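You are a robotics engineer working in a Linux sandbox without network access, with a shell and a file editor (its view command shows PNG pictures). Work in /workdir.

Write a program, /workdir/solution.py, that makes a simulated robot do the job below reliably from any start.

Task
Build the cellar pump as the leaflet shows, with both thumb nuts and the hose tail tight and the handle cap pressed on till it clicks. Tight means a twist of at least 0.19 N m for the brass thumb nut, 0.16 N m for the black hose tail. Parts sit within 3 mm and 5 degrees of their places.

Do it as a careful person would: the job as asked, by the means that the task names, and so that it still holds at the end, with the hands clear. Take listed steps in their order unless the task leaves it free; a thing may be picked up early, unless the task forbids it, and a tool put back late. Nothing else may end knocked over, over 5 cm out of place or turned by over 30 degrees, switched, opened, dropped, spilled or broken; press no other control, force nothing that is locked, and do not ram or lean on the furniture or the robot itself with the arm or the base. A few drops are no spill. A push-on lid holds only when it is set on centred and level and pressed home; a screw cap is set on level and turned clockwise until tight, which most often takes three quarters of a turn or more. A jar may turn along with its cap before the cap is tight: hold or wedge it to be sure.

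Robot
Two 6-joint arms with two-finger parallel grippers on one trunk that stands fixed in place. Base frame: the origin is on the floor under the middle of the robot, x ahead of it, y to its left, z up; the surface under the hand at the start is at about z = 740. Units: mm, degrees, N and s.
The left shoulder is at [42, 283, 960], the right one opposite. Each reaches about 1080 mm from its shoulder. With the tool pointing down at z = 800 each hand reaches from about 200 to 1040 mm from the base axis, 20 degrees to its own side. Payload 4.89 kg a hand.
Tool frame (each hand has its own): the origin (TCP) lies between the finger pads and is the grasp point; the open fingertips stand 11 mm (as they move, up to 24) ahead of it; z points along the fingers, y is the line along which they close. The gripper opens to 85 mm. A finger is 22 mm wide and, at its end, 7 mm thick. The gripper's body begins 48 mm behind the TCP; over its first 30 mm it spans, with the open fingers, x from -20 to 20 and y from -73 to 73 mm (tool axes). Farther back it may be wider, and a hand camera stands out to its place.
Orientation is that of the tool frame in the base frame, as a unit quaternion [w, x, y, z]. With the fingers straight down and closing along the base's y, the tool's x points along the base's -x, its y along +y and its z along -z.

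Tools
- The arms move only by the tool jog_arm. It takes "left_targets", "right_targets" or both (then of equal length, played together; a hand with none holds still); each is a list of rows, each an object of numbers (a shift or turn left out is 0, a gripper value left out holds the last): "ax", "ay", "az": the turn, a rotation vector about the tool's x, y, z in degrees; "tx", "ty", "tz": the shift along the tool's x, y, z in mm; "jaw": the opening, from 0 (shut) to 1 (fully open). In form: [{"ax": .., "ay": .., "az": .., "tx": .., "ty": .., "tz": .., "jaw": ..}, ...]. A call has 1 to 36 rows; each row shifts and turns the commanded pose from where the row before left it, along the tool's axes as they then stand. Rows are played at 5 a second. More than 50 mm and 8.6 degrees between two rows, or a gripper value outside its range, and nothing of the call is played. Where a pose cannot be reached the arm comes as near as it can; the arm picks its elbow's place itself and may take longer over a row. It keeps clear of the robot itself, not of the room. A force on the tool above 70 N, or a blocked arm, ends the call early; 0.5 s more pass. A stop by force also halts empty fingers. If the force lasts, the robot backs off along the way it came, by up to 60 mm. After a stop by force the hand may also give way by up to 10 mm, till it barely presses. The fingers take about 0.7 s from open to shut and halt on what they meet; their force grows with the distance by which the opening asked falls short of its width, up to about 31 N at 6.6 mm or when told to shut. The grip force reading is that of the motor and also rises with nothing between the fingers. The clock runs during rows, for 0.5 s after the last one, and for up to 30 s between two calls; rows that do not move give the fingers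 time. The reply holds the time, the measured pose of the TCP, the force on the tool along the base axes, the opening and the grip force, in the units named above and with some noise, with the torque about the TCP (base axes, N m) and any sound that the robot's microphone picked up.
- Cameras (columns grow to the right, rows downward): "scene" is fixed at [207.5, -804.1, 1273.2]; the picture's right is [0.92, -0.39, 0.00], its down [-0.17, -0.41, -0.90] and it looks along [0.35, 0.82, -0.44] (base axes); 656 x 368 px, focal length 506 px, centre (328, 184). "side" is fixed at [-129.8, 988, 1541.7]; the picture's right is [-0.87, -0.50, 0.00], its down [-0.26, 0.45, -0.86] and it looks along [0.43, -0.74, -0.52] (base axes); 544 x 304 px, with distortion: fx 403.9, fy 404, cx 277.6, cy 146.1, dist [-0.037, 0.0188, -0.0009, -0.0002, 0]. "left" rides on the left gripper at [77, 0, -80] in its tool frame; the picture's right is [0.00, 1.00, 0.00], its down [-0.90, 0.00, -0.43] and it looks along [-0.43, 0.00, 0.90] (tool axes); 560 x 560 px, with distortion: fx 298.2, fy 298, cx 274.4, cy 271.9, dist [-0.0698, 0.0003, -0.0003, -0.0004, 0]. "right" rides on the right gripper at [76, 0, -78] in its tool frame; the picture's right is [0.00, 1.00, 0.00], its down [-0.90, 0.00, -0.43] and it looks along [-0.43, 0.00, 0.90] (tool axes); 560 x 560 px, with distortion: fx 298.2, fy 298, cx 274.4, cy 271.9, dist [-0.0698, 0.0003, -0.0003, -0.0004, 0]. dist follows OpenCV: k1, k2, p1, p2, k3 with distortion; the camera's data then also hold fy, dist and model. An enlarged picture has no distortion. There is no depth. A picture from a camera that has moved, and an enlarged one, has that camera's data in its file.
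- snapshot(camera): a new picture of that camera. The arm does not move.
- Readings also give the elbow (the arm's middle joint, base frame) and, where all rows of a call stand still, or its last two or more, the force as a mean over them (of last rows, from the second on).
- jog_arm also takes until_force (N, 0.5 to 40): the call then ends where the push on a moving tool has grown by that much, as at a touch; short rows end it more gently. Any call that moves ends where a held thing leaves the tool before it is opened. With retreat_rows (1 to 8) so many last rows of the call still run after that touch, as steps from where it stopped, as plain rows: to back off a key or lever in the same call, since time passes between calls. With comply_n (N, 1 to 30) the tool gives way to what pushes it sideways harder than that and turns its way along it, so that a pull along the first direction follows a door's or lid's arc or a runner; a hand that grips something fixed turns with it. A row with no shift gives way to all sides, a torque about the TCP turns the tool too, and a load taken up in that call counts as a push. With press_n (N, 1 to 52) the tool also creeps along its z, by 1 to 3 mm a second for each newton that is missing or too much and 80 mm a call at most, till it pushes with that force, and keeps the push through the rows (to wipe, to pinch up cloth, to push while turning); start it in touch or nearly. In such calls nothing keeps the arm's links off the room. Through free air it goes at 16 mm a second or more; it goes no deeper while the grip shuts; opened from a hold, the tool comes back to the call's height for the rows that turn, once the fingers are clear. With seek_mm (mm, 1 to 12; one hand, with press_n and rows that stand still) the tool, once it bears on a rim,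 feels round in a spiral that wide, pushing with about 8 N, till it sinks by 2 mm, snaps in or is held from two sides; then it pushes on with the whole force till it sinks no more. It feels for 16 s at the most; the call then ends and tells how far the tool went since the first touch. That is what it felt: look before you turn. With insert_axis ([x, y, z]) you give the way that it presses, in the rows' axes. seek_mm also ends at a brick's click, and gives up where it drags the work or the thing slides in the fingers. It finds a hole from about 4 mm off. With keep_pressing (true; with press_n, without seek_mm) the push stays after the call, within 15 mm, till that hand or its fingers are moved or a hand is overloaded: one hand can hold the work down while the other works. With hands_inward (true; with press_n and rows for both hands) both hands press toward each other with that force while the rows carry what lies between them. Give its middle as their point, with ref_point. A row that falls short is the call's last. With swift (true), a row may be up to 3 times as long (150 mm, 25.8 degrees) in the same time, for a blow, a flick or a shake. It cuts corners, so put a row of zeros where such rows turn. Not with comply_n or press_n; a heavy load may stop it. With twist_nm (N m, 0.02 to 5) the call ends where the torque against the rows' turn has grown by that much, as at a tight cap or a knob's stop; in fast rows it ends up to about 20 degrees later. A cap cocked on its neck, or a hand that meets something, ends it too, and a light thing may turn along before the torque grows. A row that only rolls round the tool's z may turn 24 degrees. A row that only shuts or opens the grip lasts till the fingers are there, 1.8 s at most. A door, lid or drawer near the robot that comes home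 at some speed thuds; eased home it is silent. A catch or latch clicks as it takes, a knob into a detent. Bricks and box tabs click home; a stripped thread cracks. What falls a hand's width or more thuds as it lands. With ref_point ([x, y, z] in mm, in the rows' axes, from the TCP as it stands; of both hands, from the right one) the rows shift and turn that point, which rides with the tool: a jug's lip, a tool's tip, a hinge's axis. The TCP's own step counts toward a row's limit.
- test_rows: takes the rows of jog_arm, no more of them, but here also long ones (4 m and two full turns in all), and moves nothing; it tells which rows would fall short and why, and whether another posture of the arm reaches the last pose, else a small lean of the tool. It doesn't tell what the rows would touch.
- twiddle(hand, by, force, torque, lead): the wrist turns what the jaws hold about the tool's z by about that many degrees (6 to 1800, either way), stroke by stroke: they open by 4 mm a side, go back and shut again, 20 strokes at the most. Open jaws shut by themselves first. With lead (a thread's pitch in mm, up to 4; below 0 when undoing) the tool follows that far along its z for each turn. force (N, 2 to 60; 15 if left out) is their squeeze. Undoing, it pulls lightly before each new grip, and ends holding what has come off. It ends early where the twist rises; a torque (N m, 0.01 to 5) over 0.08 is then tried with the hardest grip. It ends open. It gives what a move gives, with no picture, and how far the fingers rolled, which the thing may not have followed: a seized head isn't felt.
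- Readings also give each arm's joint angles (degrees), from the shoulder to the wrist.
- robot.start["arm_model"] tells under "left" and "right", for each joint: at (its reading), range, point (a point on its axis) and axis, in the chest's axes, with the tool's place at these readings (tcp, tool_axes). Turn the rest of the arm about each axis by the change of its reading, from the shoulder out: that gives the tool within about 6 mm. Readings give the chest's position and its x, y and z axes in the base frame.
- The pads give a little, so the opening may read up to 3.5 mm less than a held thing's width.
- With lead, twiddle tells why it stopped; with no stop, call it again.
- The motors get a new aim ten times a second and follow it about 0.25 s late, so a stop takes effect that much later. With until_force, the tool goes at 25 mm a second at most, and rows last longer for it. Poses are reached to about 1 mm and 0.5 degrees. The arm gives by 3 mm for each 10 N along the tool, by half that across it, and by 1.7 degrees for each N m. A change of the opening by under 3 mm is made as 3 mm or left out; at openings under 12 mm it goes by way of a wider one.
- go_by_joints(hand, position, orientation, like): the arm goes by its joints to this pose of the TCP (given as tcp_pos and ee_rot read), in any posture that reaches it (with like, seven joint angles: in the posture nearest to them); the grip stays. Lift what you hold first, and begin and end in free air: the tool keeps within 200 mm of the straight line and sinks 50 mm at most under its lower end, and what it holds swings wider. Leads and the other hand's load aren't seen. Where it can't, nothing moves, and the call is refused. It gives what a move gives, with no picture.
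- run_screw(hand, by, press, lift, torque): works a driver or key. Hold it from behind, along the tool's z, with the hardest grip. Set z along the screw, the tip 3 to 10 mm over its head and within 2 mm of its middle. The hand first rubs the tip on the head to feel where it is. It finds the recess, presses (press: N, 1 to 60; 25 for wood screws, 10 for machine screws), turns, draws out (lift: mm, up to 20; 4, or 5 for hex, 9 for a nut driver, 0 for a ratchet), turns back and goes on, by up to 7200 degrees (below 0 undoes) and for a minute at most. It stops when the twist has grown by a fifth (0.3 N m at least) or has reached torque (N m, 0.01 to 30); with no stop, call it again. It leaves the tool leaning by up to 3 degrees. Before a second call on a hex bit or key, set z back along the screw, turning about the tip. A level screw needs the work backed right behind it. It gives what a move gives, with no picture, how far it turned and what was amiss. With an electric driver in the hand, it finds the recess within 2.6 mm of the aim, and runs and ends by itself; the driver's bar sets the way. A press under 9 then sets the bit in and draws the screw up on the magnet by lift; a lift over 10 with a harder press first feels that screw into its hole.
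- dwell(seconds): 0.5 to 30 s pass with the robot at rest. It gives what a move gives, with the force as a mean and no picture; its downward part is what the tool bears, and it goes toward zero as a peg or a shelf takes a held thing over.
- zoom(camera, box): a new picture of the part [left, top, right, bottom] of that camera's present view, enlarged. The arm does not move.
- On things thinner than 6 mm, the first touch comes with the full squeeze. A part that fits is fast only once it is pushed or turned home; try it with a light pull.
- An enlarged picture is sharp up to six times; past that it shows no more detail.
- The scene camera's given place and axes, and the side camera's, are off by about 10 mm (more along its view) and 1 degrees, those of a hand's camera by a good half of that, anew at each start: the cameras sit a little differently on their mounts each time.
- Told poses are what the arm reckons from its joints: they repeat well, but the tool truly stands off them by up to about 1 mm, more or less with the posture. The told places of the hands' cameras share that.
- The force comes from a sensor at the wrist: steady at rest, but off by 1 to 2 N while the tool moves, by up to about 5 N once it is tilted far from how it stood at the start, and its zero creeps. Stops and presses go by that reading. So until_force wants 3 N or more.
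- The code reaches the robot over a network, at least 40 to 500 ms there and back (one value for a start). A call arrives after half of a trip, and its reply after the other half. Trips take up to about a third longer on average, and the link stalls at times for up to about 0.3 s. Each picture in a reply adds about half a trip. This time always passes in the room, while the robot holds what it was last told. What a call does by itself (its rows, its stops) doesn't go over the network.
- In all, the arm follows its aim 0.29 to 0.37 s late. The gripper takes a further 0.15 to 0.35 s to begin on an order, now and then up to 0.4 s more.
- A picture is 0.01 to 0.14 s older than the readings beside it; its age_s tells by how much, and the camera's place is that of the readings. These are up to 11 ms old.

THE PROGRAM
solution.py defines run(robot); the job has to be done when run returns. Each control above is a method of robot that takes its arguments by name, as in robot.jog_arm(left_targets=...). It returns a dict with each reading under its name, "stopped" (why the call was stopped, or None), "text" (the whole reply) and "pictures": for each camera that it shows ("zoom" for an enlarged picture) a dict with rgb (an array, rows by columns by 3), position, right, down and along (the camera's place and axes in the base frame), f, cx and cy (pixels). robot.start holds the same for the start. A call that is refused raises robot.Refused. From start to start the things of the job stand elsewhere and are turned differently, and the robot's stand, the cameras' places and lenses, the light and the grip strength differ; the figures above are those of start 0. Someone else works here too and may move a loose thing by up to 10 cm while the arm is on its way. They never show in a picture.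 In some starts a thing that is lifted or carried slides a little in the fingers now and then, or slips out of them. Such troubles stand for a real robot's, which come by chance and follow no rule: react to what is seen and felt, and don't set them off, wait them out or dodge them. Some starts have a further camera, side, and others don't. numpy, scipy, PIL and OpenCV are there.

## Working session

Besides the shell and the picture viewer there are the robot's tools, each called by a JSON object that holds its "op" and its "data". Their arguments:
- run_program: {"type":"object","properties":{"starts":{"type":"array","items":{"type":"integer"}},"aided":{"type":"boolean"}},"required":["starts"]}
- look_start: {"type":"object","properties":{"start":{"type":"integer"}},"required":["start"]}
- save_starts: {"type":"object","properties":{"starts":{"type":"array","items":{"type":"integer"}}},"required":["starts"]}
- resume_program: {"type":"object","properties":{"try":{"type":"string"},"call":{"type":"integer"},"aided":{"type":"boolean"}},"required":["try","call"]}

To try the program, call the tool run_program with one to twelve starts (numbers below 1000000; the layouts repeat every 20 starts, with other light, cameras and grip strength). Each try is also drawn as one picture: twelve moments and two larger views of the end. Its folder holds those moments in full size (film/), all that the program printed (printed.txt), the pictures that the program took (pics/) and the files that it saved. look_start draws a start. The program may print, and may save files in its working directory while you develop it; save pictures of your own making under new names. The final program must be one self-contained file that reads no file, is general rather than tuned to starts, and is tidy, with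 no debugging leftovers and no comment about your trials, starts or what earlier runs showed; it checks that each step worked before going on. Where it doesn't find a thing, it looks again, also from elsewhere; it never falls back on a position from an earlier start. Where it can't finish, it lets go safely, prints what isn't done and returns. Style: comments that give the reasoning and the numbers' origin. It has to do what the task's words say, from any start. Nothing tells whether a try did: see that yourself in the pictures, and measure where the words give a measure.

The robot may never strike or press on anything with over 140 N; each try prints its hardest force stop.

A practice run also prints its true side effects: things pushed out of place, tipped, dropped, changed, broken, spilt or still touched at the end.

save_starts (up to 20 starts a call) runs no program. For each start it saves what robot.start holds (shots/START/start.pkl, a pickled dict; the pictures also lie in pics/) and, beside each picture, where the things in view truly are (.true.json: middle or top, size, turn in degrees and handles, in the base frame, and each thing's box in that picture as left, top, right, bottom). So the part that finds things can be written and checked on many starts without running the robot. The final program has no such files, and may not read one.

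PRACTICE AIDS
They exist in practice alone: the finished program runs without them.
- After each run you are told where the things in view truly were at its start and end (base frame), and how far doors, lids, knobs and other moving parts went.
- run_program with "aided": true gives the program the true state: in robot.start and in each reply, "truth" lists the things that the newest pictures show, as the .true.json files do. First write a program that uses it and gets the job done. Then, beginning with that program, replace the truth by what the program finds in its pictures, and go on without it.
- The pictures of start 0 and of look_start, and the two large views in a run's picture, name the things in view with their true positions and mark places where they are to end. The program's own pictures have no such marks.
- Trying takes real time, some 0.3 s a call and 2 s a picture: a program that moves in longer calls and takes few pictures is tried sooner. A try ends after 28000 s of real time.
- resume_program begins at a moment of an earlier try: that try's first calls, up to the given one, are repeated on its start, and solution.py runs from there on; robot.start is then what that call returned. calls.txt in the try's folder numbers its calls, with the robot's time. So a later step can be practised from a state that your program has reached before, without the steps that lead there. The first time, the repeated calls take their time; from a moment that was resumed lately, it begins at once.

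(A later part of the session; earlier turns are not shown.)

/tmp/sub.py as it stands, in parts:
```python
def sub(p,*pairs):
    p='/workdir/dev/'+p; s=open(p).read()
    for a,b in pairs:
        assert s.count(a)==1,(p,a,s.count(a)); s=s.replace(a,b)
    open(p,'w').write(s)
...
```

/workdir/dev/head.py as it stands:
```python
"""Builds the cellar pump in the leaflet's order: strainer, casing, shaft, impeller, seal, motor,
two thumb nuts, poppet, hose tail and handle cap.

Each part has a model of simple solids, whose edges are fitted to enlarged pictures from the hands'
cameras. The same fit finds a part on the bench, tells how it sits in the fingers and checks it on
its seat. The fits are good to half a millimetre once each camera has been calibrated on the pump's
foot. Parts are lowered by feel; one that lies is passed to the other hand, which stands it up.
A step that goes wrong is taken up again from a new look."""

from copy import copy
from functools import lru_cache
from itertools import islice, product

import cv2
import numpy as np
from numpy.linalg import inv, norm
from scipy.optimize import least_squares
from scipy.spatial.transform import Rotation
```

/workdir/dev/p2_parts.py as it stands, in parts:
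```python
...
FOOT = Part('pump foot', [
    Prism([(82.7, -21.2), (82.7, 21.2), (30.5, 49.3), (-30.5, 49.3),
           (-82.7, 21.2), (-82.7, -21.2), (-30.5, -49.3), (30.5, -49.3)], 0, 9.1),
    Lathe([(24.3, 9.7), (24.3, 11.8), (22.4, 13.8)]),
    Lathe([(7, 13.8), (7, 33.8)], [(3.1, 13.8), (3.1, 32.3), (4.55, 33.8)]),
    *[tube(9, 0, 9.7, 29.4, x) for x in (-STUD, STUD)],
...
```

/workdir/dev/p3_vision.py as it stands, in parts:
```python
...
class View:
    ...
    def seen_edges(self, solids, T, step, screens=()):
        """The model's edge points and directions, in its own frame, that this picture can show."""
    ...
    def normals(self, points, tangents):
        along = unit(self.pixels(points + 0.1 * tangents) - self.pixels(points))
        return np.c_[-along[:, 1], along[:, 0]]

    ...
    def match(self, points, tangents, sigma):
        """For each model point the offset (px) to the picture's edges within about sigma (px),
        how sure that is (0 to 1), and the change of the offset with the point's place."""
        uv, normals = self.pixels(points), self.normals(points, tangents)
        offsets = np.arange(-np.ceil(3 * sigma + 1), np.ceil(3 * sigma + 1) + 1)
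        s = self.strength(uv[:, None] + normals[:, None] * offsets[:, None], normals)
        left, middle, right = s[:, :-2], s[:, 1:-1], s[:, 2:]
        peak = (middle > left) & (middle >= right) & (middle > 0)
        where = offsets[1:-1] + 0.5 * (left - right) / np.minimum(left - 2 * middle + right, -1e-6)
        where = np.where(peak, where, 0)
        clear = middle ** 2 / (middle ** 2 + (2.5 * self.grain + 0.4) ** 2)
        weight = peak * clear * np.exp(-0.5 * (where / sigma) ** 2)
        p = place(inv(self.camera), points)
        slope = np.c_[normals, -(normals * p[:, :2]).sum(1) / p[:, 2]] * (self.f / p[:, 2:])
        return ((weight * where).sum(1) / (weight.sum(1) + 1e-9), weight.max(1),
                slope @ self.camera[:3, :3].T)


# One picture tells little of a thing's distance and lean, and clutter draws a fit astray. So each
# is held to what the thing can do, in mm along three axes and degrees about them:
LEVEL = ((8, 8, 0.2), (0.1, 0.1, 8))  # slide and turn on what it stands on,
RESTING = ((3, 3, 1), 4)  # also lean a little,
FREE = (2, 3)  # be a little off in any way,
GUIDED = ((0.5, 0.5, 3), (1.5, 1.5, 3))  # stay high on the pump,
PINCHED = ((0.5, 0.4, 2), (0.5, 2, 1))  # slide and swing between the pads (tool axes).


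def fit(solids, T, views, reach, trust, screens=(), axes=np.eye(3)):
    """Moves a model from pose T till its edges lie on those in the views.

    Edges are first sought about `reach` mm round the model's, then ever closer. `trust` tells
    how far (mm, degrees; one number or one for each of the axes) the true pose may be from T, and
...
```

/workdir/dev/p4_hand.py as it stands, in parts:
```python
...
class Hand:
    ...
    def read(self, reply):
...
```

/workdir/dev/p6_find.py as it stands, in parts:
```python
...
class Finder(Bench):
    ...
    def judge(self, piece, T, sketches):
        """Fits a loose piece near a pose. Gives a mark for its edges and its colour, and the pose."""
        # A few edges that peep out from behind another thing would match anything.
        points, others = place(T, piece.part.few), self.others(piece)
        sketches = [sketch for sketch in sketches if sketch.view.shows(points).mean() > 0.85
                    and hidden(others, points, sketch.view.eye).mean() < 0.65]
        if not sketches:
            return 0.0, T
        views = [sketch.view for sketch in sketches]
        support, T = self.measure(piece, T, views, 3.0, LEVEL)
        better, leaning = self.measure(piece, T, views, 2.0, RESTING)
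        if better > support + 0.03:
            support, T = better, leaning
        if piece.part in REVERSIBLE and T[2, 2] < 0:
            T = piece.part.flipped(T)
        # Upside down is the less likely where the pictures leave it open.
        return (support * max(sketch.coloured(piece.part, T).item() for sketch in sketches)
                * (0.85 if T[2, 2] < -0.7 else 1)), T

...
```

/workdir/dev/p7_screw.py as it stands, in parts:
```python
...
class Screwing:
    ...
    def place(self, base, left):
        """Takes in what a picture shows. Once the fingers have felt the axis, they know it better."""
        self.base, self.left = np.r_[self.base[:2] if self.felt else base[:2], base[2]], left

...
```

```bash
cd /workdir/dev; sed -n 1,260p p8_job.py
```

```text
# ------------------------------------------------------------------ picking up


class Picker(Finder):
    """Gets a piece into a hand, held along its axis."""

    def grips_along(self, piece, leans=(0,)):
        """The ways to take a piece from above: (merit, tool pose in its frame, its width there).
        The low seal has no height to spare."""
        heights = (0,) if piece.part is SEAL else (0, 1.5, 3, 4.5)
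        return [(-1.5 * higher, tool_at(0, 0, piece.tip + higher, yaw=spin) @ turn(y=lean)
                 @ shift(z=-tip_depth(piece.width)), piece.width)
                for spin, lean, higher in product(piece.spins, leans, heights)]

    def grips_across(self, piece):
        """The ways to take one that lies, by its lower end. The camera should be at that end, out of
        the other hand's way. One that is upside down is taken aslant, from any side."""
        down = place(inv(piece.pose), piece.pose[:3, 3] - UP)
        ways = (((-40, -47), range(0, 360, 30), (0, -4, -8)) if down[2] > 0.7
                else ((0, -12, 12, -24, 24), (0, -15, 15), (0,)))
        grips = []
        for rank, (height, width, deepest) in enumerate(CROSS_GRIPS.get(piece.part, ())):
            for lean, roll, offset, share, yaw in product(*ways, (1, 0.7, 0.4, 0.2), (0, 180)):
                grip = (shift(z=height + offset) @ turn(z=heading(down) + roll) @ turn(y=90 + lean) @ turn(z=yaw)
                        @ shift(z=share * deepest - tip_depth(width)))
                # The fingertips should pass its axis by 4 mm, where it is deepest between them.
                past = min(4, share * deepest + max(lean, 0) / 10)
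                if distance(fingers(round(width + 1)), place(inv(grip), piece.part.skin)).min() > -0.2:
                    merit = 2 * (past + share) - abs(lean) / 8 + 3 * (yaw > 0) - 4 * rank + offset / 4
                    grips.append((merit, grip, width))
        return grips

    def grips_beside(self, piece, held, gap):
        """The ways to take a piece along its axis while a hand has it at this grip: (merit, grip).
        With its pads across the giver's, the taker sets right what those left open."""
        giver = [Placed(fingers(round(gap)) + WRIST, held)]
        rooms = [(distance(giver, place(grip, gripper_skin(piece.opened(width)))).min(), merit, grip)
                 for merit, grip, width in self.grips_along(piece)]
        return [(merit + 2 * min(room, 7) + 3 * abs(grip[:3, 0] @ held[:3, 1]), grip)
                for room, merit, grip in rooms if room > 1]

    def mounting_pose(self, hand, piece, grasp):
        """The tool's pose that puts the piece on its seat, turned as suits the hand best, and its merit."""
        seat = self.foot @ piece.seat
        if norm(piece.seat[:2, 3]):
            spins = [self.broadside(piece) - posture(seat @ inv(grasp))[5]]
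        else:
            spins = np.arange(0, 360, piece.part.period or 15)
        points = gripper_skin(piece.opened(piece.width, 4))
        pump = [Placed(self.pump(), self.foot)]
        mouth = place(shift(z=piece.entry + HOVER) @ seat, piece.part.few * [1, 1, 0])
        best = -np.inf, None
        for spin in spins:
            goal = seat @ turn(z=spin) @ inv(grasp)
            merit = min(self.room(place(shift(z=3) @ goal, points), [piece]), 12) - abs(posture(goal)[5]) / 60
            if merit > best[0] and hand.reach(goal) is not None:
                merit -= 6 * hidden(pump, mouth, hand.eye(shift(z=piece.entry + HOVER) @ goal)).mean()
                best = best_of([best, (merit, goal)])
        return best

    def broadside(self, piece):
        """The tool's yaw that has both fingers beside the motor and the camera on the outside."""
        return heading(self.foot[:3, :3] @ -piece.seat[:3, 3])

    def roomy(self, piece, grips):
        """Those of the grips for which there is room, for either hand, the best first."""
        threaded = piece.twist and self.seated(piece, piece.pose, piece.play)
        choices = []
        for merit, grip, width in grips:
            goal = piece.pose @ grip
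            lean = angle(goal[:3, 2], -UP)
            if lean > 55 or threaded and abs(wrap(posture(goal)[5] - self.broadside(piece))) > 10:
                continue
            # The open fingers end higher up than those that have shut on it.
            room = self.room(place(goal, gripper_skin(round(width))), [piece], 6) + 1
            for back in (0, 25, 50) if room > 0.4 else ():
                room = self.room(place(goal @ shift(z=-back), gripper_skin(piece.opened(width))), [piece], room)
            for hand in self.hands:
                side = hand.sign * (goal[1, 3] - self.foot[1, 3])
                if room > 0.4 and side > -170:
                    choices.append((merit + 2 * room - abs(posture(goal)[5]) / 60 - lean / 10 + 3 * np.tanh(side / 100),
                                    hand, grip, width))
        return best_first(choices)

    def usable(self, piece, hand, grip):
        """Whether a hand can reach a grip, and see the piece on its way there."""
        points, others = place(piece.pose, piece.part.few), self.others(piece)
        return all(hand.reach(T) is not None and hidden(others, points, hand.eye(T)).mean() < 0.35
                   for T in (piece.pose @ grip, self.approach(piece, hand, grip)))

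    def choose_grip(self, piece):
        """The best hand, grip and width to take a piece with; None if there are none."""
        if angle(piece.pose[:3, 2], UP) < 50:
            for leans in ((0,), (-12, 12)):  # a leaning tool reaches 50 mm farther
                for merit, hand, grip, width in self.roomy(piece, self.grips_along(piece, leans)):
                    if self.usable(piece, hand, grip) and (
                            not piece.part.period or self.mounting_pose(hand, piece, inv(grip))[0] > 1):
                        log('  grip', hand.side, posture(piece.pose @ grip), 'merit', merit)
                        return hand, grip, width
            return None
        # One that lies should leave the other hand room; if it does not, it is still taken to a freer place.
        usable = (choice for choice in self.roomy(piece, self.grips_across(piece)) if self.usable(piece, *choice[1:3]))
        choices = [(merit + best_of([(-20,), *self.grips_beside(piece, grip, width)])[0], hand, grip, width)
                   for merit, hand, grip, width in islice(usable, 20)]
        log('  grip across', [(round(c[0], 1), c[1].side, posture(piece.pose @ c[2]), c[3]) for c in best_first(choices)[:1]], 'of', len(choices))
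        return best_of(choices)[1:] if choices else None

    def approach(self, piece, hand, grip):
        """The pose from which the fingers feel their way to a grip: 15 mm short of the piece, and
        above the ceiling if the arm reaches that high."""
        goal = piece.pose @ grip
        short = max(35, 15 + tip_depth(0) - place(inv(grip), piece.part.skin)[:, 2].min())
        lowest = place(goal, gripper_skin(50))[:, 2].min()
        high = goal @ shift(z=-max(short, (lowest - self.ceiling()) / goal[2, 2]))
        return high if hand.reach(high) is not None else goal @ shift(z=-short)

    def close_on(self, hand, piece, at, grip, width, view):
        """From behind the grip: comes round the piece that was seen at this pose, looks again and shuts.
        The seal leaves the fingers little room, so they enter it only after that look."""
        short = shift(z=-9 * (piece.part is SEAL))
        goal = at @ grip @ short
        back = (inv(goal) @ hand.tool)[2, 3]
        if hand.feel(6, (goal @ shift(z=back + 10), 5), (goal, 5)) and norm((inv(goal) @ hand.tool)[:3, 3]) > 3:
            raise Trouble(f'the fingers met something on their way to the {piece.name}')
        near = hand.look(place(at, piece.part.skin))
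        support, seen = self.measure(piece, at, [near], 3.0, FREE)
        if support < FAINT or piece.part.apart(seen, at)[0] > 7:
            raise Trouble(f'the {piece.name} has moved')
        _, at = self.measure(piece, seen, [view, near], 1.5, FREE)
        if angle(at[:3, 2], UP) < 3:  # then it stands flat
            at = about(place(at, piece.part.middle), swing(at[:3, 2], UP)) @ at
        hand.settle(at @ grip @ short, 0.45 if piece.part is SEAL else 1.0)
        if piece.part is SHAFT and angle(grip[:3, 2], -UP) > 45:
            hand.feel(4, (shift(z=-4) @ hand.aim, 0.8))  # only fingertips on the ground get under its middle
        if piece.part is SEAL:
            hand.feel(4, (at @ grip, 1.5))
            hand.jaws(width)
            caught = (inv(at @ grip) @ hand.tool)[2, 3] > -2.5
        else:
            hand.jaws(0)
            caught = hand.holds(width)
        log('  closed', hand.gap, hand.squeeze, hand.force, hand.tool[:3, 3])
        if not caught:
            raise Trouble(f'the fingers missed the {piece.name}')
        # The pads draw it into the middle between them.
        grasp = inv(hand.tool) @ at
        pinch = place(grasp @ grip, UP * (tip_depth(width) - 5))
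        grasp = shift(y=-pinch[1]) @ about(pinch, swing(grasp[:3, 2], grasp[:3, 2] * [1, 0, 1])) @ grasp
        piece.hand, piece.grasp, piece.span = hand, grasp, hand.gap
        piece.rest, piece.fitted, piece.carried = None, False, True

    def look_from(self, point, count):
        """Brings the nearer hand's camera over a point, each time from another side. Gives that hand."""
        hand = self.hands[int(point[1] > self.foot[1, 3])]
        leans = [(0, 0), (0, -25), (-25 * hand.sign, 0), (25 * hand.sign, 0), (0, -25)]
        goals = [hand.camera_over(point, 260, *lean) for lean in leans[count:] + leans]
        self.travel(hand, next((goal for goal in goals if hand.reach(goal) is not None), goals[0]), 85)
        return hand

    def pick(self, piece):
        """Finds a piece, goes over it, finds it again from there, and shuts the fingers on it.
        One that turns out to be on its seat already is left there."""
        if piece.rest is None:
            self.look_round(piece)
        piece.misses.append(place(piece.rest, piece.part.middle))  # unless the fingers get there
        for count in range(5):
            # What showed poorly from afar, or leaves no room for a grip, may have been mistaken.
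            choice = self.choose_grip(piece) if count or piece.mark > SURE else None
            middle = place(piece.rest, piece.part.middle)
            if choice:
                hand, grip, width = choice
                self.travel(hand, self.approach(piece, hand, grip), piece.opened(width))
            else:
                hand = self.look_from(middle, count)
            spots = [middle] if choice else [middle + (x, y, 0) for x, y in product((-35, 0, 35), repeat=2)]
            sketch = Sketch(hand.look(piece.points(), 25 if choice else 60), hand)
            mark, T = self.find(piece, [sketch], spots, piece.last_seen is not None, [piece.rest])
            if mark < LIKELY:
                raise Trouble(f'the {piece.name} is not where it was')
            off, turned = piece.part.apart(T, piece.rest)
            piece.rest = piece.part.alike(T, piece.rest)
            if norm((T - self.foot @ piece.seat)[:2, 3]) < 14 and (piece.part is not CAP or self.clicked()):
                if self.check(piece, [hand]):
                    return None
            if choice and off < 6 and turned < 8:
                piece.misses.pop()
                return self.close_on(hand, piece, piece.rest, grip, width, sketch.view)
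        raise Trouble(f'no grip on the {piece.name} was found')

    def hand_over(self, piece):
        """Passes a piece that is held across to the other hand, which takes it along its axis.
        The two tools meet in a V, high over the free front of the bench."""
        giver, taker = piece.hand, self.other(piece.hand)
        half = angle(-UP, piece.grasp[:3, 2]) / 2
        meeting = shift(self.foot[0, 3] - 120, self.foot[1, 3], self.foot[2, 3] + 200)
        meeting[:3, :3] = Rotation.align_vectors([place(turn(x=way * giver.sign * half), UP) for way in (-1, 1)],
                                                 [-UP, piece.grasp[:3, 2]])[0].as_matrix()
        self.travel(giver, meeting)
        self.measure_held(piece, [giver.look(piece.points())])
        choices = [(merit - abs(posture(piece.pose @ grip)[5]) / 60, grip)
                   for merit, grip in self.grips_beside(piece, inv(piece.grasp), giver.gap)
                   if taker.reach(piece.pose @ grip) is not None]
        if not choices:
            raise Trouble(f'the {piece.name} cannot be handed over')
        _, grip = best_of(choices)
        log('  hand over', posture(giver.tool), posture(piece.pose @ grip), max(c[0] for c in choices))
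        ready = piece.pose @ grip @ shift(z=piece.tip - piece.part.height - 20)
        self.move(taker, ready @ shift(z=-70), piece.opened(piece.width))
        taker.go(ready, speed=0.5)
        view = taker.look(piece.points())
        support, at = self.measure(piece, piece.pose, [view], 3.0, FREE)
        if support < FAINT:
            raise Trouble(f'the other hand does not see the {piece.name}')
        self.close_on(taker, piece, at, grip, piece.width, view)
        giver.jaws(giver.gap + 20)
        taker.go(taker.aim @ shift(z=-60), speed=0.5)
        giver.go(giver.aim @ shift(z=-80), speed=0.5)

    def along(self, piece):
        """Whether a piece is held along its axis, and not across."""
        return angle(piece.grasp[:3, 2], -UP) < 45

    def put_down(self, piece):
        """Sets what a hand holds on the nearest free part of the board, to take it anew."""
        hand = piece.hand
        upright = swing(piece.pose[:3, 2], UP) if self.along(piece) else swing(hand.tool[:3, 2], -UP)
        tool = upright @ shift(*-hand.tool[:3, 3]) @ hand.tool
        points = np.vstack([gripper_skin(piece.opened(hand.gap)), place(piece.grasp, piece.part.skin)])
        spots = [place(self.foot, (-hand.sign * x, y, 0)) for x in range(120, 281, 40) for y in range(-60, 141, 40)]
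        goals = [shift(*spot + UP * (12 - place(tool, points)[:, 2].min())) @ tool for spot in spots]
        goal = max(goals, key=lambda T: self.room(place(T, points[::3]) * [1, 1, 0] + UP * (self.foot[2, 3] + 25)))
        self.travel(hand, shift(z=self.ceiling() - self.foot[2, 3] - 12) @ goal)
        hand.feel(5, (goal, 5), (shift(z=-25) @ goal, 2))
        piece.release()
        hand.jaws(piece.opened(hand.gap), shift(z=100) @ hand.aim)


# ------------------------------------------------------------------ the job

# A piece comes to a halt this many mm over where it enters, as it may have slid down in the fingers.
HOVER = 14
ATTEMPTS = 8


class Job(Picker):
    """Builds the pump, step by step."""

    def align(self, piece, hands):
        """Brings the piece just over where it enters; gives the tool's pose when it is home."""
        hand = piece.hand
        for _ in range(4):
            views, offset = self.survey(hands, piece)
            self.measure_held(piece, views, offset)
            held, seat = offset @ piece.pose, self.foot @ piece.seat
            if angle(piece.grasp[:3, 2], -UP) > 20:
                raise Trouble(f'the {piece.name} has swung in the fingers')
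            if piece.guide:  # that has some play of its own
                mouth = piece.seat[:3, 3] - piece.guide.seat[:3, 3]
                mouth[2] = min(mouth[2] + piece.entry, piece.guide.part.height)
                seat[:2, 3] = place(piece.guide.rest, mouth)[:2]
```

```bash
cd /workdir/dev; sed -n 260,490p p8_job.py; cat x/even.py
```

```text
                seat[:2, 3] = place(piece.guide.rest, mouth)[:2]
            goal = piece.part.alike(seat, held)
            home = inv(offset) @ goal @ inv(piece.grasp)
            off, turned = norm((goal - held)[:2, 3]), piece.part.apart(goal, held)[1]
            log('  off', (goal - held)[:3, 3], turned, 'grasp', piece.grasp[:3, 3], piece.grasp[:3, 2])
            if off < 3 and turned < 3:
                hand.settle(shift(z=piece.entry + 5) @ home, 0.45)
                return home
            hand.go(shift(z=piece.entry + HOVER) @ home, speed=0.3)
        raise Trouble(f'the {piece.name} does not hold still in the fingers')

    def lower(self, piece, home, seek):
        """Lowers the piece till it bears; tells whether that was at the height where it should."""
        hand, low, high = piece.hand, piece.bears - 4, max(piece.bears + 2, piece.play)
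        touched = hand.feel(6, (shift(z=low) @ home, 2))
        for force in (9, 12):
            left = hand.tool[2, 3] - home[2, 3]
            log('  lowered', touched, hand.tool[:3, 3] - home[:3, 3], hand.force, hand.torque)
            if not touched or left < high:
                break
            if left < piece.entry - 2:
                # It has entered and sticks: the hand yields to the push from the side and tries harder.
                yielded = shift(*hand.force[:2] * GIVE[:2]) @ hand.aim
                touched = hand.feel(force, (shift(z=home[2, 3] + low - yielded[2, 3]) @ yielded, 2))
            elif seek:
                hand.jog([STILL] * 5, press_n=9, seek_mm=4)
                touched, seek = hand.feel(force, (shift(z=home[2, 3] + low - hand.aim[2, 3]) @ hand.aim, 2)), False
        return touched and -2 < hand.tool[2, 3] - home[2, 3] < high

    def insert(self, piece, careful):
        """Puts a piece on the pump as far as it slides. The other hand's camera helps with the thin
        shaft, whose lean the hand's own cannot tell, and wherever a try has failed."""
        hand = piece.hand
        _, home = self.mounting_pose(hand, piece, piece.grasp)
        if home is None:
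            raise Trouble(f'the {piece.name} is held so that it cannot be put on')
        self.travel(hand, shift(z=piece.entry + HOVER) @ home)
        hands = [hand]
        for attempt in range(3):
            if len(hands) < 2 and (careful or attempt or piece.part is SHAFT):
                hands = self.watch(hand, place(piece.pose, piece.part.few * [1, 1, 0.3]))
            home = self.align(piece, hands)
            if self.lower(piece, home, seek=attempt > 0):
                return hands
            # The height was wrong, or the piece has slid in the fingers or out of them: the picture tells.
            views, offset = self.survey(hands, piece)
            if self.sits(piece, views, SURE) is not None:
                return hands
            self.measure_held(piece, views, offset)
            held = offset @ piece.pose
            if self.seated(piece, held, piece.bears):
                return hands
            hand.go(shift(z=(self.foot @ piece.seat - held)[2, 3] + piece.entry + HOVER) @ hand.aim, speed=0.2)
        raise Trouble(f'the {piece.name} does not go on')

    def press(self, piece):
        """Presses the cap on, harder each time, till it clicks. The fingertips bear on its dome."""
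        for force in (15, 28, 40, 52, None):
            if self.clicked():
                return
            if force:
                piece.hand.jog([STILL] * 6, press_n=force)
                log('  pressed', force, piece.hand.tool[:3, 3], piece.hand.force)
        raise Trouble(f'the {piece.name} does not click')

    def put_on(self, piece, careful):
        """Puts a piece that is in a hand on the pump, lets go of it and checks it."""
        hands = [piece.hand]
        if not self.seated(piece, piece.pose, max(piece.bears, piece.play)):
            if not self.along(piece):
                self.hand_over(piece)
            for hand in self.hands:
                hand.clicked = False
            hands = self.insert(piece, careful)
        if piece.part is CAP:
            self.press(piece)
        hand = piece.hand
        piece.release()
        hand.jaws(piece.opened(piece.width, 5), shift(z=piece.part.height - piece.tip + 25) @ hand.aim)
        if not self.check(piece, hands):
            raise Trouble(f'the {piece.name} is not on its seat')

    def follow_thread(self, screwing):
        """Looks where a piece is on its thread, and tells the screwing hand."""
        piece = screwing.piece
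        views, offset = self.survey([screwing.hand], piece)
        T = self.sits(piece, views, LIKELY)
        if T is None:
            piece.lose()
            raise Trouble(f'the {piece.name} is not on its thread')
        piece.rest = T
        screwing.place((inv(offset) @ T)[:3, 3], (T - self.foot @ piece.seat)[2, 3])

    def hold_motor(self, hand, nut):
        """A hand comes aslant from the side away from a nut and keeps pressing the motor down. The edge
        of its fingertips bears 12 mm beyond the axis, which leaves the hand at the nut 15 mm of room."""
        motor = next(piece for piece in self.pieces if piece.part is MOTOR)
        away = -unit(self.foot[:3, :3] @ nut.seat[:3, 3] * [1, 1, 0])
        goal = tool_at(0, 0, 0, *45 * np.cross(UP, away)[:2], heading(-away))
        goal = shift(*place(motor.rest, UP * MOTOR.height) + 12 * away - place(goal, (11, 0, tip_depth(0)))) @ goal
        self.move(hand, shift(*40 * (away + UP)) @ goal)
        hand.jaws(0)
        if not hand.feel(4, (shift(z=6) @ goal, 5), (shift(z=-6) @ goal, 1.2)) or norm(hand.tool - goal) > 5:
            raise Trouble('the motor was not felt where it was seen')
        # Under this load the arm also gives outward, by a sixth; it goes that much aslant to push straight down.
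        way = unit([-1, 0, -6]) @ goal[:3, :3]
        hand.jog([STILL] * 6, press_n=45, insert_axis=way.tolist(), keep_pressing=True)
        log('  holding', hand.tool[:3, 3] - goal[:3, 3], hand.force, hand.torque)

    def tighten(self, screwing):
        """Tells whether a piece was brought to its twist. Against the seal's push a nut drags before it is
        down, and may work loose again, so the other hand takes that push meanwhile. In brisk strokes the
        fingers slip round a nut at 0.013 N m for each newton of their grip, in slow ones a fifth sooner.
        A weak grip needs the brisk ones; from a hard one they could strip the thread."""
        piece, helper = screwing.piece, self.other(screwing.hand)
        if piece.part is TAIL:
            return screwing.tighten(gentle=True)
        held = self.succeeds(piece.name, self.hold_motor, helper, piece)
        try:
            return screwing.tighten(gentle=held and screwing.hand.strength > 30)
        finally:
            helper.go(shift(z=15) @ helper.aim @ shift(z=-45), speed=0.3)
            log('  let up', helper.tool[:3, 3], helper.force)
            self.park(helper)

    def screw_on(self, piece, tight):
        """Screws a piece down till the pictures show its thread nearly ended, and tightens it if asked.
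        Tells whether it was felt to be tight."""
        # A nut is left to the hand on its side, so that the other can get at the motor.
        side = round((piece.rest - self.foot)[1, 3] / STUD) * tight
        nearest = sorted(self.hands, key=lambda hand: (-hand.sign * side, norm((hand.tool - piece.rest)[:3, 3])))
        able = [each for each in (Screwing(hand, piece, self.broadside(piece)) for hand in nearest) if each.in_reach()]
        if not able:
            raise Trouble(f'no hand can turn the {piece.name}')
        screwing, vain = able[0], 0
        self.travel(screwing.hand, screwing.above(), screwing.width + 10)
        self.follow_thread(screwing)
        screwing.come_down()
        while screwing.strokes_left() > 0:
            strokes, before = min(12, screwing.strokes_left()), screwing.left
            resists = screwing.spin(strokes)
            self.follow_thread(screwing)
            log('  run down', strokes, 'sunk', before - screwing.left, 'left', screwing.left)
            stands = before - screwing.left < 0.3 * strokes * screwing.lead
            if (resists or stands) and screwing.left < 2:  # it bears already
                break
            vain += stands
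            if vain == 3:
                raise Trouble(f'the thread does not take the {piece.name}')
        felt_tight = tight and self.tighten(screwing)
        screwing.let_go()
        self.follow_thread(screwing)
        if tight and not self.seated(piece, piece.rest):
            raise Trouble(f'the {piece.name} has jammed above its seat')
        return felt_tight

    def fit_piece(self, piece, careful):
        """Takes a piece and puts it on, unless it is there already, and screws it on if it has a thread."""
        if not piece.fitted and not piece.hand:
            self.pick(piece)
        if piece.hand:
            self.put_on(piece, careful)
        # The motor rocks on the soft seal, so no nut is tightened till both are down.
        last = all(other.fitted for other in self.pieces if other.part is piece.part)
        piece.done = self.screw_on(piece, last) if piece.twist else True

    def recover(self, piece, anew):
        """After a trouble: draws the empty hands back, and gives up a piece that has left the
        fingers or is guided by the pump. One that is held across, or with `anew` any, is set down."""
        if piece.pose is not None and not piece.fitted and (
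                not piece.hand or not self.in_hand(piece)
                or self.seated(piece, piece.pose, max(piece.entry - 5, piece.bears))):
            piece.lose()
        for hand in self.hands:
            if hand is not piece.hand and hand.tool[2, 3] < self.foot[2, 3] + 260:
                hand.jaws(piece.opened(max(hand.gap, piece.wrench[1]), 4))
                hand.go(hand.eased(hand.aim @ shift(z=-70)), speed=0.4)
        if piece.hand and (anew or not self.along(piece)):
            self.put_down(piece)

    def succeeds(self, subject, action, *arguments):
        """Tries an action, and says what went wrong."""
        try:
            action(*arguments)
            return True
        except (Trouble, self.robot.Refused) as trouble:
            print(f'With the {subject}: {trouble}.')
            return False

    def step(self, piece):
        """One step of the leaflet, taken up again after each trouble."""
        for attempt in range(ATTEMPTS):
            if self.succeeds(piece.name, self.fit_piece, piece, attempt > 0 and piece.hand is not None):
                return
            self.succeeds(piece.name, self.recover, piece, attempt % 2 == 1)
        raise Trouble(f'the {piece.name} failed {ATTEMPTS} times')

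    def build(self):
        self.find_foot()
        for hand in self.hands:
            self.calibrate(hand)
        for piece in self.steps:
            self.step(piece)
            checkpoint(self, self.steps.index(piece) + 2 * (piece is self.steps[6] and piece.done))

    def leave(self):
        """Sets down what a hand may still hold, and takes both hands away from the pump."""
        for hand in self.hands if self.foot is not None else ():
            if self.held(hand):
                self.succeeds(f'{hand.side} hand', self.put_down, self.held(hand))
            self.succeeds(f'{hand.side} hand', self.park, hand)


def run(robot):
    job = Job(robot)
    try:
        job.build()
    except (Trouble, robot.Refused) as trouble:
        print(f'Stopped, as {trouble}.')
    job.leave()
    left = [f'{piece.name} (on, but not felt to be tight)' if piece.fitted else piece.name
            for piece in job.pieces if not piece.done]
    print('Not done: ' + ', '.join(left) + '.' if left else 'The pump is built.')
import sys; runs=sys.argv[1:]
__name__='lib'
exec(open('/workdir/dev/t_find.py').read())
from scipy.linalg import eigh
def even(solids,T,v,screens):
    step=max(0.6,3.5/v.scale(T[:3,3])); p,t=v.seen_edges(solids,T,step,screens)
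    if len(p)<6: return 0,0
    P,Tn=place(T,p),t@T[:3,:3].T
    _,sure,_=v.match(P,Tn,max(.2*v.scale(P.mean(0)),.9)); n=v.normals(P,Tn)
    B=n.T@n+0.05*len(n)*np.eye(2); A=n.T@(n*sure[:,None])+0.05*len(n)*sure.mean()*np.eye(2)
    return sure.mean(),eigh(A,B)[0][0]
rec=[]
_j=Job.judge
def judge(s,piece,T,sketches):
    m,T=_j(s,piece,T,sketches)
    if m>0.25:
        sc=s.screens([piece])+[(FOOT.solids,s.foot)]
        a,b=max(even(piece.part.solids,T,k.view,sc) for k in sketches)
        rec.append((piece.name,m,a,b,err(c,piece,T,N),round(angle(T[:3,2],UP))))
    return m,T
Job.judge=judge
import re
for run in runs:
    c=Case(run); ns=overviews(c); job,first=sketches(c,ns[0]); job,_,_=c.at(min(n for n in c.st if n>ns[0]+3)); laid={p:p.points() for p in job.standing()}
    lines=[(int(m[1]),m[2],float(m[3])) for m in re.finditer(r'#(\d+) \d+s +find ([a-z ]+) ([\d.]+)',open(glob.glob(f'/workdir/runs/{run}*/log.txt')[0]).read())]
    for n in sorted({n for n,_,_ in lines})[:int(os.environ.get('MOST',99))]:
        N=n; name=[x for k,x,_ in lines if k==n]
        if n==ns[0]+3:
            job,sk=sketches(c,ns[0])
            for p in job.pieces: p.rest=p.last_seen=p.hand=None; p.fitted=False; p.misses=[]
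            for p in sorted(job.loose(),key=lambda p:-p.part.area): m,p.rest=job.find_again(p,sk,sk,0)
        elif n-3 in ns:
            job,sk=sketches(c,n-3); job.first_look,job.laid_out=first,laid
            lost=[p for p in job.steps if p.rest is None and not p.hand]
            if not lost: continue
            p=lost[0]; calls=[]
            def ov(*a):
                if calls: raise Trouble('again')
                calls.append(1); return sk
            job.overview=ov
            try: job.look_round(p)
            except Trouble: pass
        else:
            job,hand,v=c.at(n); ps=[p for p in job.pieces if p.name==name[0] and p.rest is not None and not p.fitted]
            p=min(ps,key=lambda p:norm(v.pixels(place(p.rest,p.part.middle))-v.size/2))
            m,T=job.find(p,[Sketch(v,hand)],[place(p.rest,p.part.middle)],p.last_seen is not None,[p.rest])
        if os.environ.get('V'):
            print(run,n,[(r[0],round(r[1],2),round(r[3]/r[2],2),r[4],r[5]) for r in rec]); rec.clear()
    pickle.dump(rec,open(f'/tmp/even_{run}.pkl','wb')); rec.clear()
```

```bash
cd /workdir/dev; cat sub.py; cat t_refind.py; cat t_find.py; ls ../runs | tr '\n' ' '
```

```text
def sub(p,*pairs):
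    p='/workdir/dev/'+p; s=open(p).read()
    for a,b in pairs:
        assert s.count(a)==1,(p,a,s.count(a)); s=s.replace(a,b)
    open(p,'w').write(s)
def between(p,a,b):
    s=open('/workdir/dev/'+p).read(); i=s.index(a); return s[i:s.index(b,i)]
"""re-runs every later overview and every close look of recorded aided runs: t_refind.py RUN..."""
import sys; runs=sys.argv[1:]
__name__='lib'
exec(open('/workdir/dev/t_find.py').read())
import re
for run in runs:
    c=Case(run); ns=overviews(c); job,first=sketches(c,ns[0]); job,_,_=c.at(min(n for n in c.st if n>ns[0]+3)); laid={p:p.points() for p in job.standing()}
    lines=[(int(m[1]),m[2],float(m[3])) for m in re.finditer(r'#(\d+) \d+s +find ([a-z ]+) ([\d.]+)',open(glob.glob(f'/workdir/runs/{run}*/log.txt')[0]).read())]
    out=[]
    for n in sorted({n for n,_,_ in lines}):
        if n==ns[0]+3: continue
        name=[x for k,x,_ in lines if k==n]; old=[m for k,_,m in lines if k==n]; t0=time.process_time()
        if n-3 in ns:
            job,sk=sketches(c,n-3); job.first_look,job.laid_out=first,laid
            lost=[p for p in job.steps if p.rest is None and not p.hand]
            if not lost: continue
            p=lost[0]; calls=[]
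            def ov(*a):
                if calls: raise Trouble('again')
                calls.append(1); return sk
            job.overview=ov
            try: job.look_round(p)
            except Trouble: pass
            out.append(f"\n  OV{n} {p.name} {p.mark:.2f} {err(c,p,p.rest,n)} (was {max(m for k,x,m in lines if k==n and x==p.name):.2f}) {time.process_time()-t0:.0f}s\n")
        else:
            job,hand,v=c.at(n); ps=[p for p in job.pieces if p.name==name[0] and p.rest is not None and not p.fitted]
            p=min(ps,key=lambda p:norm(v.pixels(place(p.rest,p.part.middle))-v.size/2))
            m,T=job.find(p,[Sketch(v,hand)],[place(p.rest,p.part.middle)],p.last_seen is not None,[p.rest])
            e=err(c,p,T,n)
            if abs(m-old[0])>0.04 or '!' in e: out.append(f"{n} {p.name} {m:.2f} {e} (was {old[0]:.2f}) {time.process_time()-t0:.0f}s |")
    print(run,*out,flush=True)
"""first overview of recorded runs with the present code: t_find.py RUN... (all pieces; PARTS=tail,poppet to restrict the print)"""
exec(open('/workdir/dev/devlib.py').read())
import os
def log(*a): pass
def err(c,p,T,n=0):
    if T is None: return 'NONE'
    m=place(T,p.part.middle+[0,-23.5*(p.part is CASING),0]); th=[x for k in (n,0) for x in things(c.t[k][2]) if x['name']==NAMES[p.name]] if 'truth' in c.t[0][2] else []
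    if not th: return str(m)
    x=min(th,key=lambda x:norm(x['centre']-m)); e=norm(x['centre']-m)
    return f"e{e:.0f}{'!!!' if e>10 else ''}"
def overviews(c):
    ns=[n for n,(name,kw,r) in enumerate(c.t) if name=='zoom' and kw['camera']=='right' and list(kw['box'])==[10,10,330,330] and n in c.st and c.st[n]['job'].get('foot') is not None]
    return ns
def sketches(c,n0):
    sk=[]
    for n in range(n0,n0+4):
        job,hand,v=c.at(n); sk.append(Sketch(v,hand))
    return job,sk
if __name__=='__main__':
  for run in sys.argv[1:]:
    c=Case(run); ns=overviews(c)
    if not ns: print(run,'no overview'); continue
    n0=ns[0]; job,sk=sketches(c,n0); out=[]
    for p in job.pieces: p.rest=p.last_seen=p.hand=None; p.fitted=False; p.misses=[]
    t0=time.process_time()
    for p in sorted(job.loose(),key=lambda p:-p.part.area):
        m,p.rest=job.find_again(p,sk,sk,0)
        out.append(f"{p.name.split()[-1][:4]} {m:.2f} {err(c,p,p.rest,n0)}")
    print(run,n0,'|'.join(out),f'{time.process_time()-t0:.0f}s',flush=True)
002_start0 003_start0 004_start0 005_start4 006_start4 007_start4 008_start4 009_start4 010_start4 011_start4 012_start4 013_start4 014_start4 015_start0 015_start10 015_start11 015_start12 015_start13 015_start16 015_start19 015_start2 015_start3 015_start5 016_start0 016_start10 016_start19 016_start3 017_start0 017_start10 017_start19 017_start3 018_start1 018_start11 018_start13 018_start16 018_start19 018_start2 018_start3 018_start5 019_start1 019_start11 019_start16 019_start2 020_start1 020_start13 020_start16 020_start3 021_start24 021_start26 021_start27 021_start28 022_start6 022_start7 022_start8 022_start9 023_start30 023_start32 023_start36 023_start39 024_start39 025_start39 026_start54 026_start55 026_start57 026_start58 027_start40 027_start41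 027_start42 027_start43 027_start45 027_start49 027_start51 027_start53 028_start44 028_start46 028_start47 028_start48 028_start50 028_start52 028_start56 028_start59 028_start70 028_start76 028_start77 028_start79 029_start50 030_start100 030_start101 030_start102 030_start103 030_start104 030_start105 030_start106 030_start107 030_start108 030_start109 030_start110 030_start111 031_start111 031_start112 031_start113 031_start114 032_start111 033_start111 034_start111 035_start111 035_start112 035_start113 035_start70 036_start111 036_start32 036_start41 036_start50 036_start52 036_start55 036_start60 036_start61 036_start62 036_start63 036_start64 036_start65 037_start64 
```

```bash
cd /workdir/dev; cat harness.py build.py; cat old/y_inside.py; cat old/y_drop.py
```

```text
# ==== DEV HARNESS (not part of the final program)
import pickle as _pk, os as _os, time as _time
np.set_printoptions(precision=2, suppress=True, linewidth=170)
def _pack(r):
    r=dict(r); r['pictures']={k:{**p,'rgb':cv2.imencode('.png',np.ascontiguousarray(p['rgb']),[cv2.IMWRITE_PNG_COMPRESSION,1])[1]} for k,p in r.get('pictures',{}).items()}; return r
def _unpack(r):
    r=dict(r); r['pictures']={k:{**p,'rgb':cv2.imdecode(p['rgb'],1)} for k,p in r.get('pictures',{}).items()}; return r
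def _tape(path,most=10**9):
    out=[]
    with open(path,'rb') as f:
        while len(out)<most:
            try: out.append(_pk.load(f))
            except EOFError: break
    return out
class _End(BaseException): pass
class _Rec:
    def __init__(s, robot, replay=None, upto=0, state=None):
        s.robot=robot; s.n=0; s.t=0; s.upto=upto; s.tape=_tape(replay) if replay and upto else None; s.state=state
        s.Refused=robot.Refused if robot else type('Refused',(Exception,),{})
        s.start=_unpack(_tape(replay,1)[0][2]) if replay else robot.start
        s.f=open('tape.pkl','wb') if robot else None; s.last=s.start; s.log('start',{},s.start)
        if state:
            s.n=state['n']
            for _ in range(s.n): s.log('skip',{},{})
    def log(s,name,kw,r):
        if s.f: _pk.dump((name,kw,_pack(r)),s.f); s.f.flush()
    def __getattr__(s,name):
        def call(**kw):
            s.n+=1
            if s.tape and s.n<=s.upto:
                if s.n>=len(s.tape): raise _End('end of tape')
                n2,kw2,r=s.tape[s.n]; r=_unpack(r); kw=kw2
                if n2!=name: raise _End(f'replay diverged at {s.n}: {name} vs {n2}')
                if 'refused' in r: raise s.Refused(r['refused'])
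            elif s.robot is None: raise _End('end of replay')
            else:
                try: r=getattr(s.robot,name)(**kw)
                except s.Refused as e:
                    s.log(name,kw,{'refused':str(e)}); log(name,'REFUSED',e); raise
            if name=='zoom' and s.f and _JOB:
                with open('states.pkl','ab') as f: _pk.dump(_state(_JOB),f)
            s.log(name,kw,r); s.last=r; s.t=r.get('t',s.t)
            extra=[l for l in r['text'].split('\n') if not l.startswith(('t:','left','right','chest','taken','truth')) and 'of its own' not in l and 'changed by as much as was asked' not in l]
            if extra: log('       ~',name,' | '.join(extra)[:400])
            return r
        return call
_R=None
_print=print
_LOG=None
def log(*a):
    global _LOG
    if _R and _R.tape and _R.robot and _R.n<_R.upto: return
    if _R and _R.robot and not _LOG: _LOG=open('log.txt','w')
    _print(f'#{_R.n} {_R.t:.0f}s' if _R else '',*[round(float(x),2) if isinstance(x,(float,np.floating)) else x for x in a],flush=True,file=_LOG)
def print(*a):
    log('PRINT',*a)
    if _LOG: _print(*a,flush=True)
def _plain(o): return {k:v for k,v in vars(o).items() if k in KEEP}
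KEEP=('tool','aim','joints','gap','squeeze','force','torque','correction','clicked','strength','grasp','rest','span','carried','last_seen','misses','mark','laid_out_n','fitted','done','foot')
def _state(job,label=None): return dict(n=_R.n,label=label,job=_plain(job),hands=[_plain(h) for h in job.hands],pieces=[(_plain(p),job.hands.index(p.hand) if p.hand else None) for p in job.pieces])
_JOB=None; _init=Bench.__init__
def _init2(s,robot):
    global _JOB; _init(s,robot); _JOB=s
Bench.__init__=_init2
def checkpoint(job,label):
    st=_state(job,label)
    if _R.robot: _pk.dump(st,open(f'ck_{label}.pkl','wb'))
    log('#### checkpoint',label,'cpu',_time.process_time(),'real',round(_time.time()-_T0))
def restore(job):
    st=_R.state
    if not st: return None
    vars(job).update(st['job'])
    for p,(d,k) in zip(job.pieces,st['pieces']): vars(p).update(d); p.hand=None if k is None else job.hands[k]
    for h,d in zip(job.hands,st['hands']): vars(h).update(d)
    return st['label']
_run=run; _T0=_time.time()
def run(robot):
    global _R
    _R=_Rec(robot,REPLAY,UPTO,_pk.load(open(STATE,'rb')) if STATE else None); t0=_time.process_time()
    try: _run(_R)
    finally: print('sim',round(_R.t),'cpu',round(_time.process_time()-t0),'calls',_R.n)
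"""build.py : dev solution.py with the harness; build.py resume RUN LABEL : from a checkpoint; build.py replay RUN UPTO [CKRUN LABEL]; build.py final : the clean program"""
import sys,glob,re,os,pickle
def source(extra=True):
    fs=['/workdir/dev/head.py']+sorted(glob.glob('/workdir/dev/p[0-9]*.py'))+(sorted(glob.glob('/workdir/dev/y_*.py')) if extra else [])
    return '\n\n\n'.join(open(f).read().strip('\n') for f in fs)+'\n'
def rundir(r): return sorted(glob.glob(f'/workdir/runs/{r}*'),key=len)[0]
def dev(a):
    tape=state=None; upto=0
    if a: tape=rundir(a[1])+'/tape.pkl'
    if a and a[0]=='resume': state=rundir(a[1])+f'/ck_{a[2]}.pkl'
    if a and a[0]=='replay':
        upto=int(a[2])
        if len(a)>3: state=rundir(a[3])+f'/ck_{a[4]}.pkl'
    if state and a[0]=='resume': print('resume at',os.path.basename(rundir(a[1])),'call',pickle.load(open(state,'rb'))['n'])
    return source()+f'\nREPLAY,UPTO,STATE={tape!r},{upto},{state!r}\n'+open('/workdir/dev/harness.py').read()
if __name__=='__main__':
    a=sys.argv[1:]
    if a==['final']:
        s=source(False); s=re.sub(r'^ *(log|checkpoint)\(.*\n','',s,flags=re.M)
    else: s=dev(a)
    compile(s,'solution.py','exec'); open('/workdir/solution.py','w').write(s); print(len(s.split('\n')),'lines')
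NAMES={'sealing ring':'blue sealing ring','impeller':'red impeller'}
def things(r):
    t=r.get('truth',[]); return t['things'] if isinstance(t,dict) else t
def show(robot,name,tag=''):
    for t in things(robot.last):
        if t['name']==NAMES.get(name,name): log('   TRUTH',tag,{k:v for k,v in t.items() if k not in('box','size','name')}); return t
_Job=Job
class Job(_Job):
    def build(s):
        restore(s); hand=s.hands[1]; seal=s.steps[4]; R=s.robot
        def st(tag): log(tag,hand.tool[:3,3],'gap',hand.gap,'sq',hand.squeeze,hand.force); show(R,seal.name)
        at=seal.rest; c=at[:3,3]
        s.travel(hand,tool_at(c[0],c[1],c[2]+140),14)
        view=hand.look(seal.points(),25); sup,at=s.measure(seal,at,[view],3.0,FREE)
        c=at[:3,3]; hand.go(tool_at(c[0],c[1],c[2]+8+tip_depth(14)+12),speed=.5)
        near=hand.look(place(at,SEAL.skin)); sup,at=s.measure(seal,at,[view,near],1.5,FREE); c=at[:3,3]; st('over'); log(c)
        hand.settle(tool_at(c[0],c[1],c[2]+8+tip_depth(14)+3),.45)
        log(hand.feel(4,(tool_at(c[0],c[1],c[2]-3+tip_depth(14)),1.0))); st('bears')
        hand.go(tool_at(c[0],c[1],c[2]+2.5+tip_depth(23))); st('in')
        for g in (19,22.5,26,30):
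            hand.jaws(g); st(f'jaws {g}')
        hand.look(place(at,SEAL.skin))
        seal.hand=hand; seal.grasp=inv(hand.tool)@at; seal.span=hand.gap; seal.rest=None
        hand.go(shift(z=40)@hand.aim,speed=.4); st('lifted'); hand.look(place(seal.pose,SEAL.skin))
        seat=s.foot@seal.seat
        for k,off in enumerate(((0,0),(0,0),(1.5,0),(0,.8))):
            home=tool_at(*seat[:3,3]+UP*(2.5+tip_depth(23)),yaw=0)
            if not k: s.move(hand,shift(z=45)@home)
            st('over pump')
            views,offset=s.survey([hand],seal)
            T,sup=fit(SEAL.solids,offset@seal.pose,views,2.0,PINCHED,s.screens([seal]),hand.tool[:3,:3]); log('in hand',sup,(inv(offset@hand.tool)@T)[:3,3],angle(T[:3,2],UP))
            home=shift(*off)@inv(offset)@home
            hand.settle(shift(z=34)@home,.45)
            log(hand.feel(6,(shift(z=-3)@home,2)),hand.tool[:3,3]-home[:3,3]); st('lowered'); show(R,'impeller')
            hand.jaws(20.5); st('closed'); hand.look(place(seat,SEAL.skin))
            hand.go(shift(z=45)@home,speed=.3); st('up'); show(R,'impeller')
            seal.hand=None; seal.rest=seat; log('sits',s.sits(seal,s.survey([hand],seal)[0],LIKELY) is not None); seal.rest=None
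            if k<3:
                home=shift(*-np.array(off))@home
                hand.settle(shift(z=34)@home,.45); log(hand.feel(4,(home,2)),hand.tool[:3,3]-home[:3,3]); hand.jaws(28); st('regrip')
                hand.go(shift(z=45)@home,speed=.3); seal.hand=hand; show(R,'impeller')
    def leave(s): pass
# DEV: every piece is let fall once on its way; no screwing
class Job(Job):
    def __init__(s, robot):
        super().__init__(robot); s.armed = None; s.dropped = set(); s.broken = False
        s.rng = np.random.default_rng(int(abs(robot.start['left_tcp_pos'][0]) * 1000 + int(robot.start['pictures']['left']['rgb'].sum()) % 1000))
    def screw_on(s, piece, tight): pass
    def move(s, hand, goal, gap=None):
        piece = s.held(hand)
        if piece is None or piece in s.dropped:
            return super().move(hand, goal, gap)
        s.dropped.add(piece)
        stops = s.way(hand, goal)
        poses = hand.glide(stops, 0.6); k = min(int(s.rng.integers(2, 9)), len(poses) - 1)
        rows = hand.rows_through(poses[:k + 3]); rows[k] = {**rows[k], **opening(hand.gap + 14 + piece.size - piece.width)}
        hand.jog(rows + [STILL] * 2, swift=True); log('DROP', piece.name, 'row', k, 'of', len(poses), place(inv(s.foot) @ piece.pose, piece.part.middle))
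        hand.jaws(SEAL_SQUEEZE if piece.part is SEAL else 0)
        raise Trouble('DROPPED')
    def put_on(s, piece, careful):
        if not s.broken: return super().put_on(piece, careful)
        if piece not in s.dropped: s.travel(piece.hand, shift(z=piece.entry + HOVER) @ s.mounting_pose(piece.hand, piece, piece.grasp)[1]) if s.along(piece) else None
        if not s.along(piece): s.hand_over(piece)
        s.put_down(piece)
    def build(s):
        s.find_foot()
        for hand in s.hands: s.calibrate(hand)
        for piece in s.pieces:
            try: s.step(piece)
            except Trouble as e:
                print('FAILED', piece.name, e); s.broken |= piece in s.pieces[:6]
                if piece.hand: piece.hand.jaws(85); piece.lose()
            checkpoint(s, s.pieces.index(piece))
ATTEMPTS = 5
```

```bash
cd /workdir/dev; mkdir -p old/v10; cp head.py p*.py old/v10/
cat > x/e4.py <<'EOF'
exec(open('/workdir/dev/sub.py').read())
sub('p3_vision.py',
("""                slope @ self.camera[:3, :3].T)

""","""                slope @ self.camera[:3, :3].T)

    def evenness(self, solids, T, screens):
        \"\"\"How well the model's edges are borne out in their worst direction, as a share of how well
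        they are on the whole.\"\"\"
        scale = self.scale(T[:3, 3])
        points, tangents = self.seen_edges(solids, T, max(0.6, 3.5 / scale), screens)
        if len(points) < 6:
            return 0.0
        points, tangents = place(T, points), tangents @ T[:3, :3].T
        _, sure, _ = self.match(points, tangents, max(0.2 * scale, 0.9))
        ways = np.radians(np.arange(0, 180, 10))
        weights = (self.normals(points, tangents) @ [np.cos(ways), np.sin(ways)]) ** 2 + 0.05
        return float((sure @ weights / weights.sum(0)).min() / (sure.mean() + 1e-9))

"""))
sub('p6_find.py',
("""            support, T = better, leaning
""","""            support, T = better, leaning
        # The board's grain and its rim match the edges of one direction only, with an evenness of
        # 0.3 at most; a part has 0.6 or more.
        screens = self.screens([piece]) + [(FOOT.solids, self.foot)]
        support *= min(1.0, max(view.evenness(piece.part.solids, T, screens) for view in views) / 0.6)
"""))
EOF
python3 x/e4.py; (time python3 t_refind.py 036_start61) 2>&1 | tail -40
```

```text
036_start61 122 motor 0.02 e27!!! (was 0.02) 1s | 
  OV129 motor 0.52 e2 (was 0.52) 10s
 
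  OV189 thumb nut 0.47 e5 (was 0.59) 5s
 192 thumb nut 0.18 e187!!! (was 0.50) 1s | 194 thumb nut 0.17 e205!!! (was 0.49) 1s | 196 thumb nut 0.17 e214!!! (was 0.49) 1s | 198 thumb nut 0.17 e216!!! (was 0.49) 1s | 
  OV209 thumb nut 0.45 e6 (was 0.53) 5s
 212 thumb nut 0.18 e183!!! (was 0.50) 1s | 214 thumb nut 0.17 e204!!! (was 0.49) 1s | 216 thumb nut 0.17 e214!!! (was 0.49) 1s | 218 thumb nut 0.17 e219!!! (was 0.49) 1s | 
  OV229 thumb nut 0.46 e5 (was 0.64) 16s
 232 thumb nut 0.18 e189!!! (was 0.50) 1s | 234 thumb nut 0.18 e208!!! (was 0.49) 1s | 236 thumb nut 0.17 e193!!! (was 0.47) 1s | 238 thumb nut 0.17 e199!!! (was 0.49) 1s | 240 thumb nut 0.17 e222!!! (was 0.49) 1s | 
  OV247 thumb nut 0.47 e5 (was 0.41) 17s
 250 thumb nut 0.21 e228!!! (was 0.50) 1s | 252 thumb nut 0.48 e250!!! (was 0.53) 1s | 
  OV263 thumb nut 0.33 e304!!! (was 0.47) 6s
 266 thumb nut 0.18 e77!!! (was 0.25) 1s | 
  OV273 thumb nut 0.47 e6 (was 0.54) 6s
 276 thumb nut 0.24 e68!!! (was 0.57) 0s | 
  OV285 thumb nut 0.45 e3 (was 0.61) 6s
 288 thumb nut 0.24 e53!!! (was 0.56) 1s |

real	1m35.950s
user	1m34.686s
sys	0m0.488s
```

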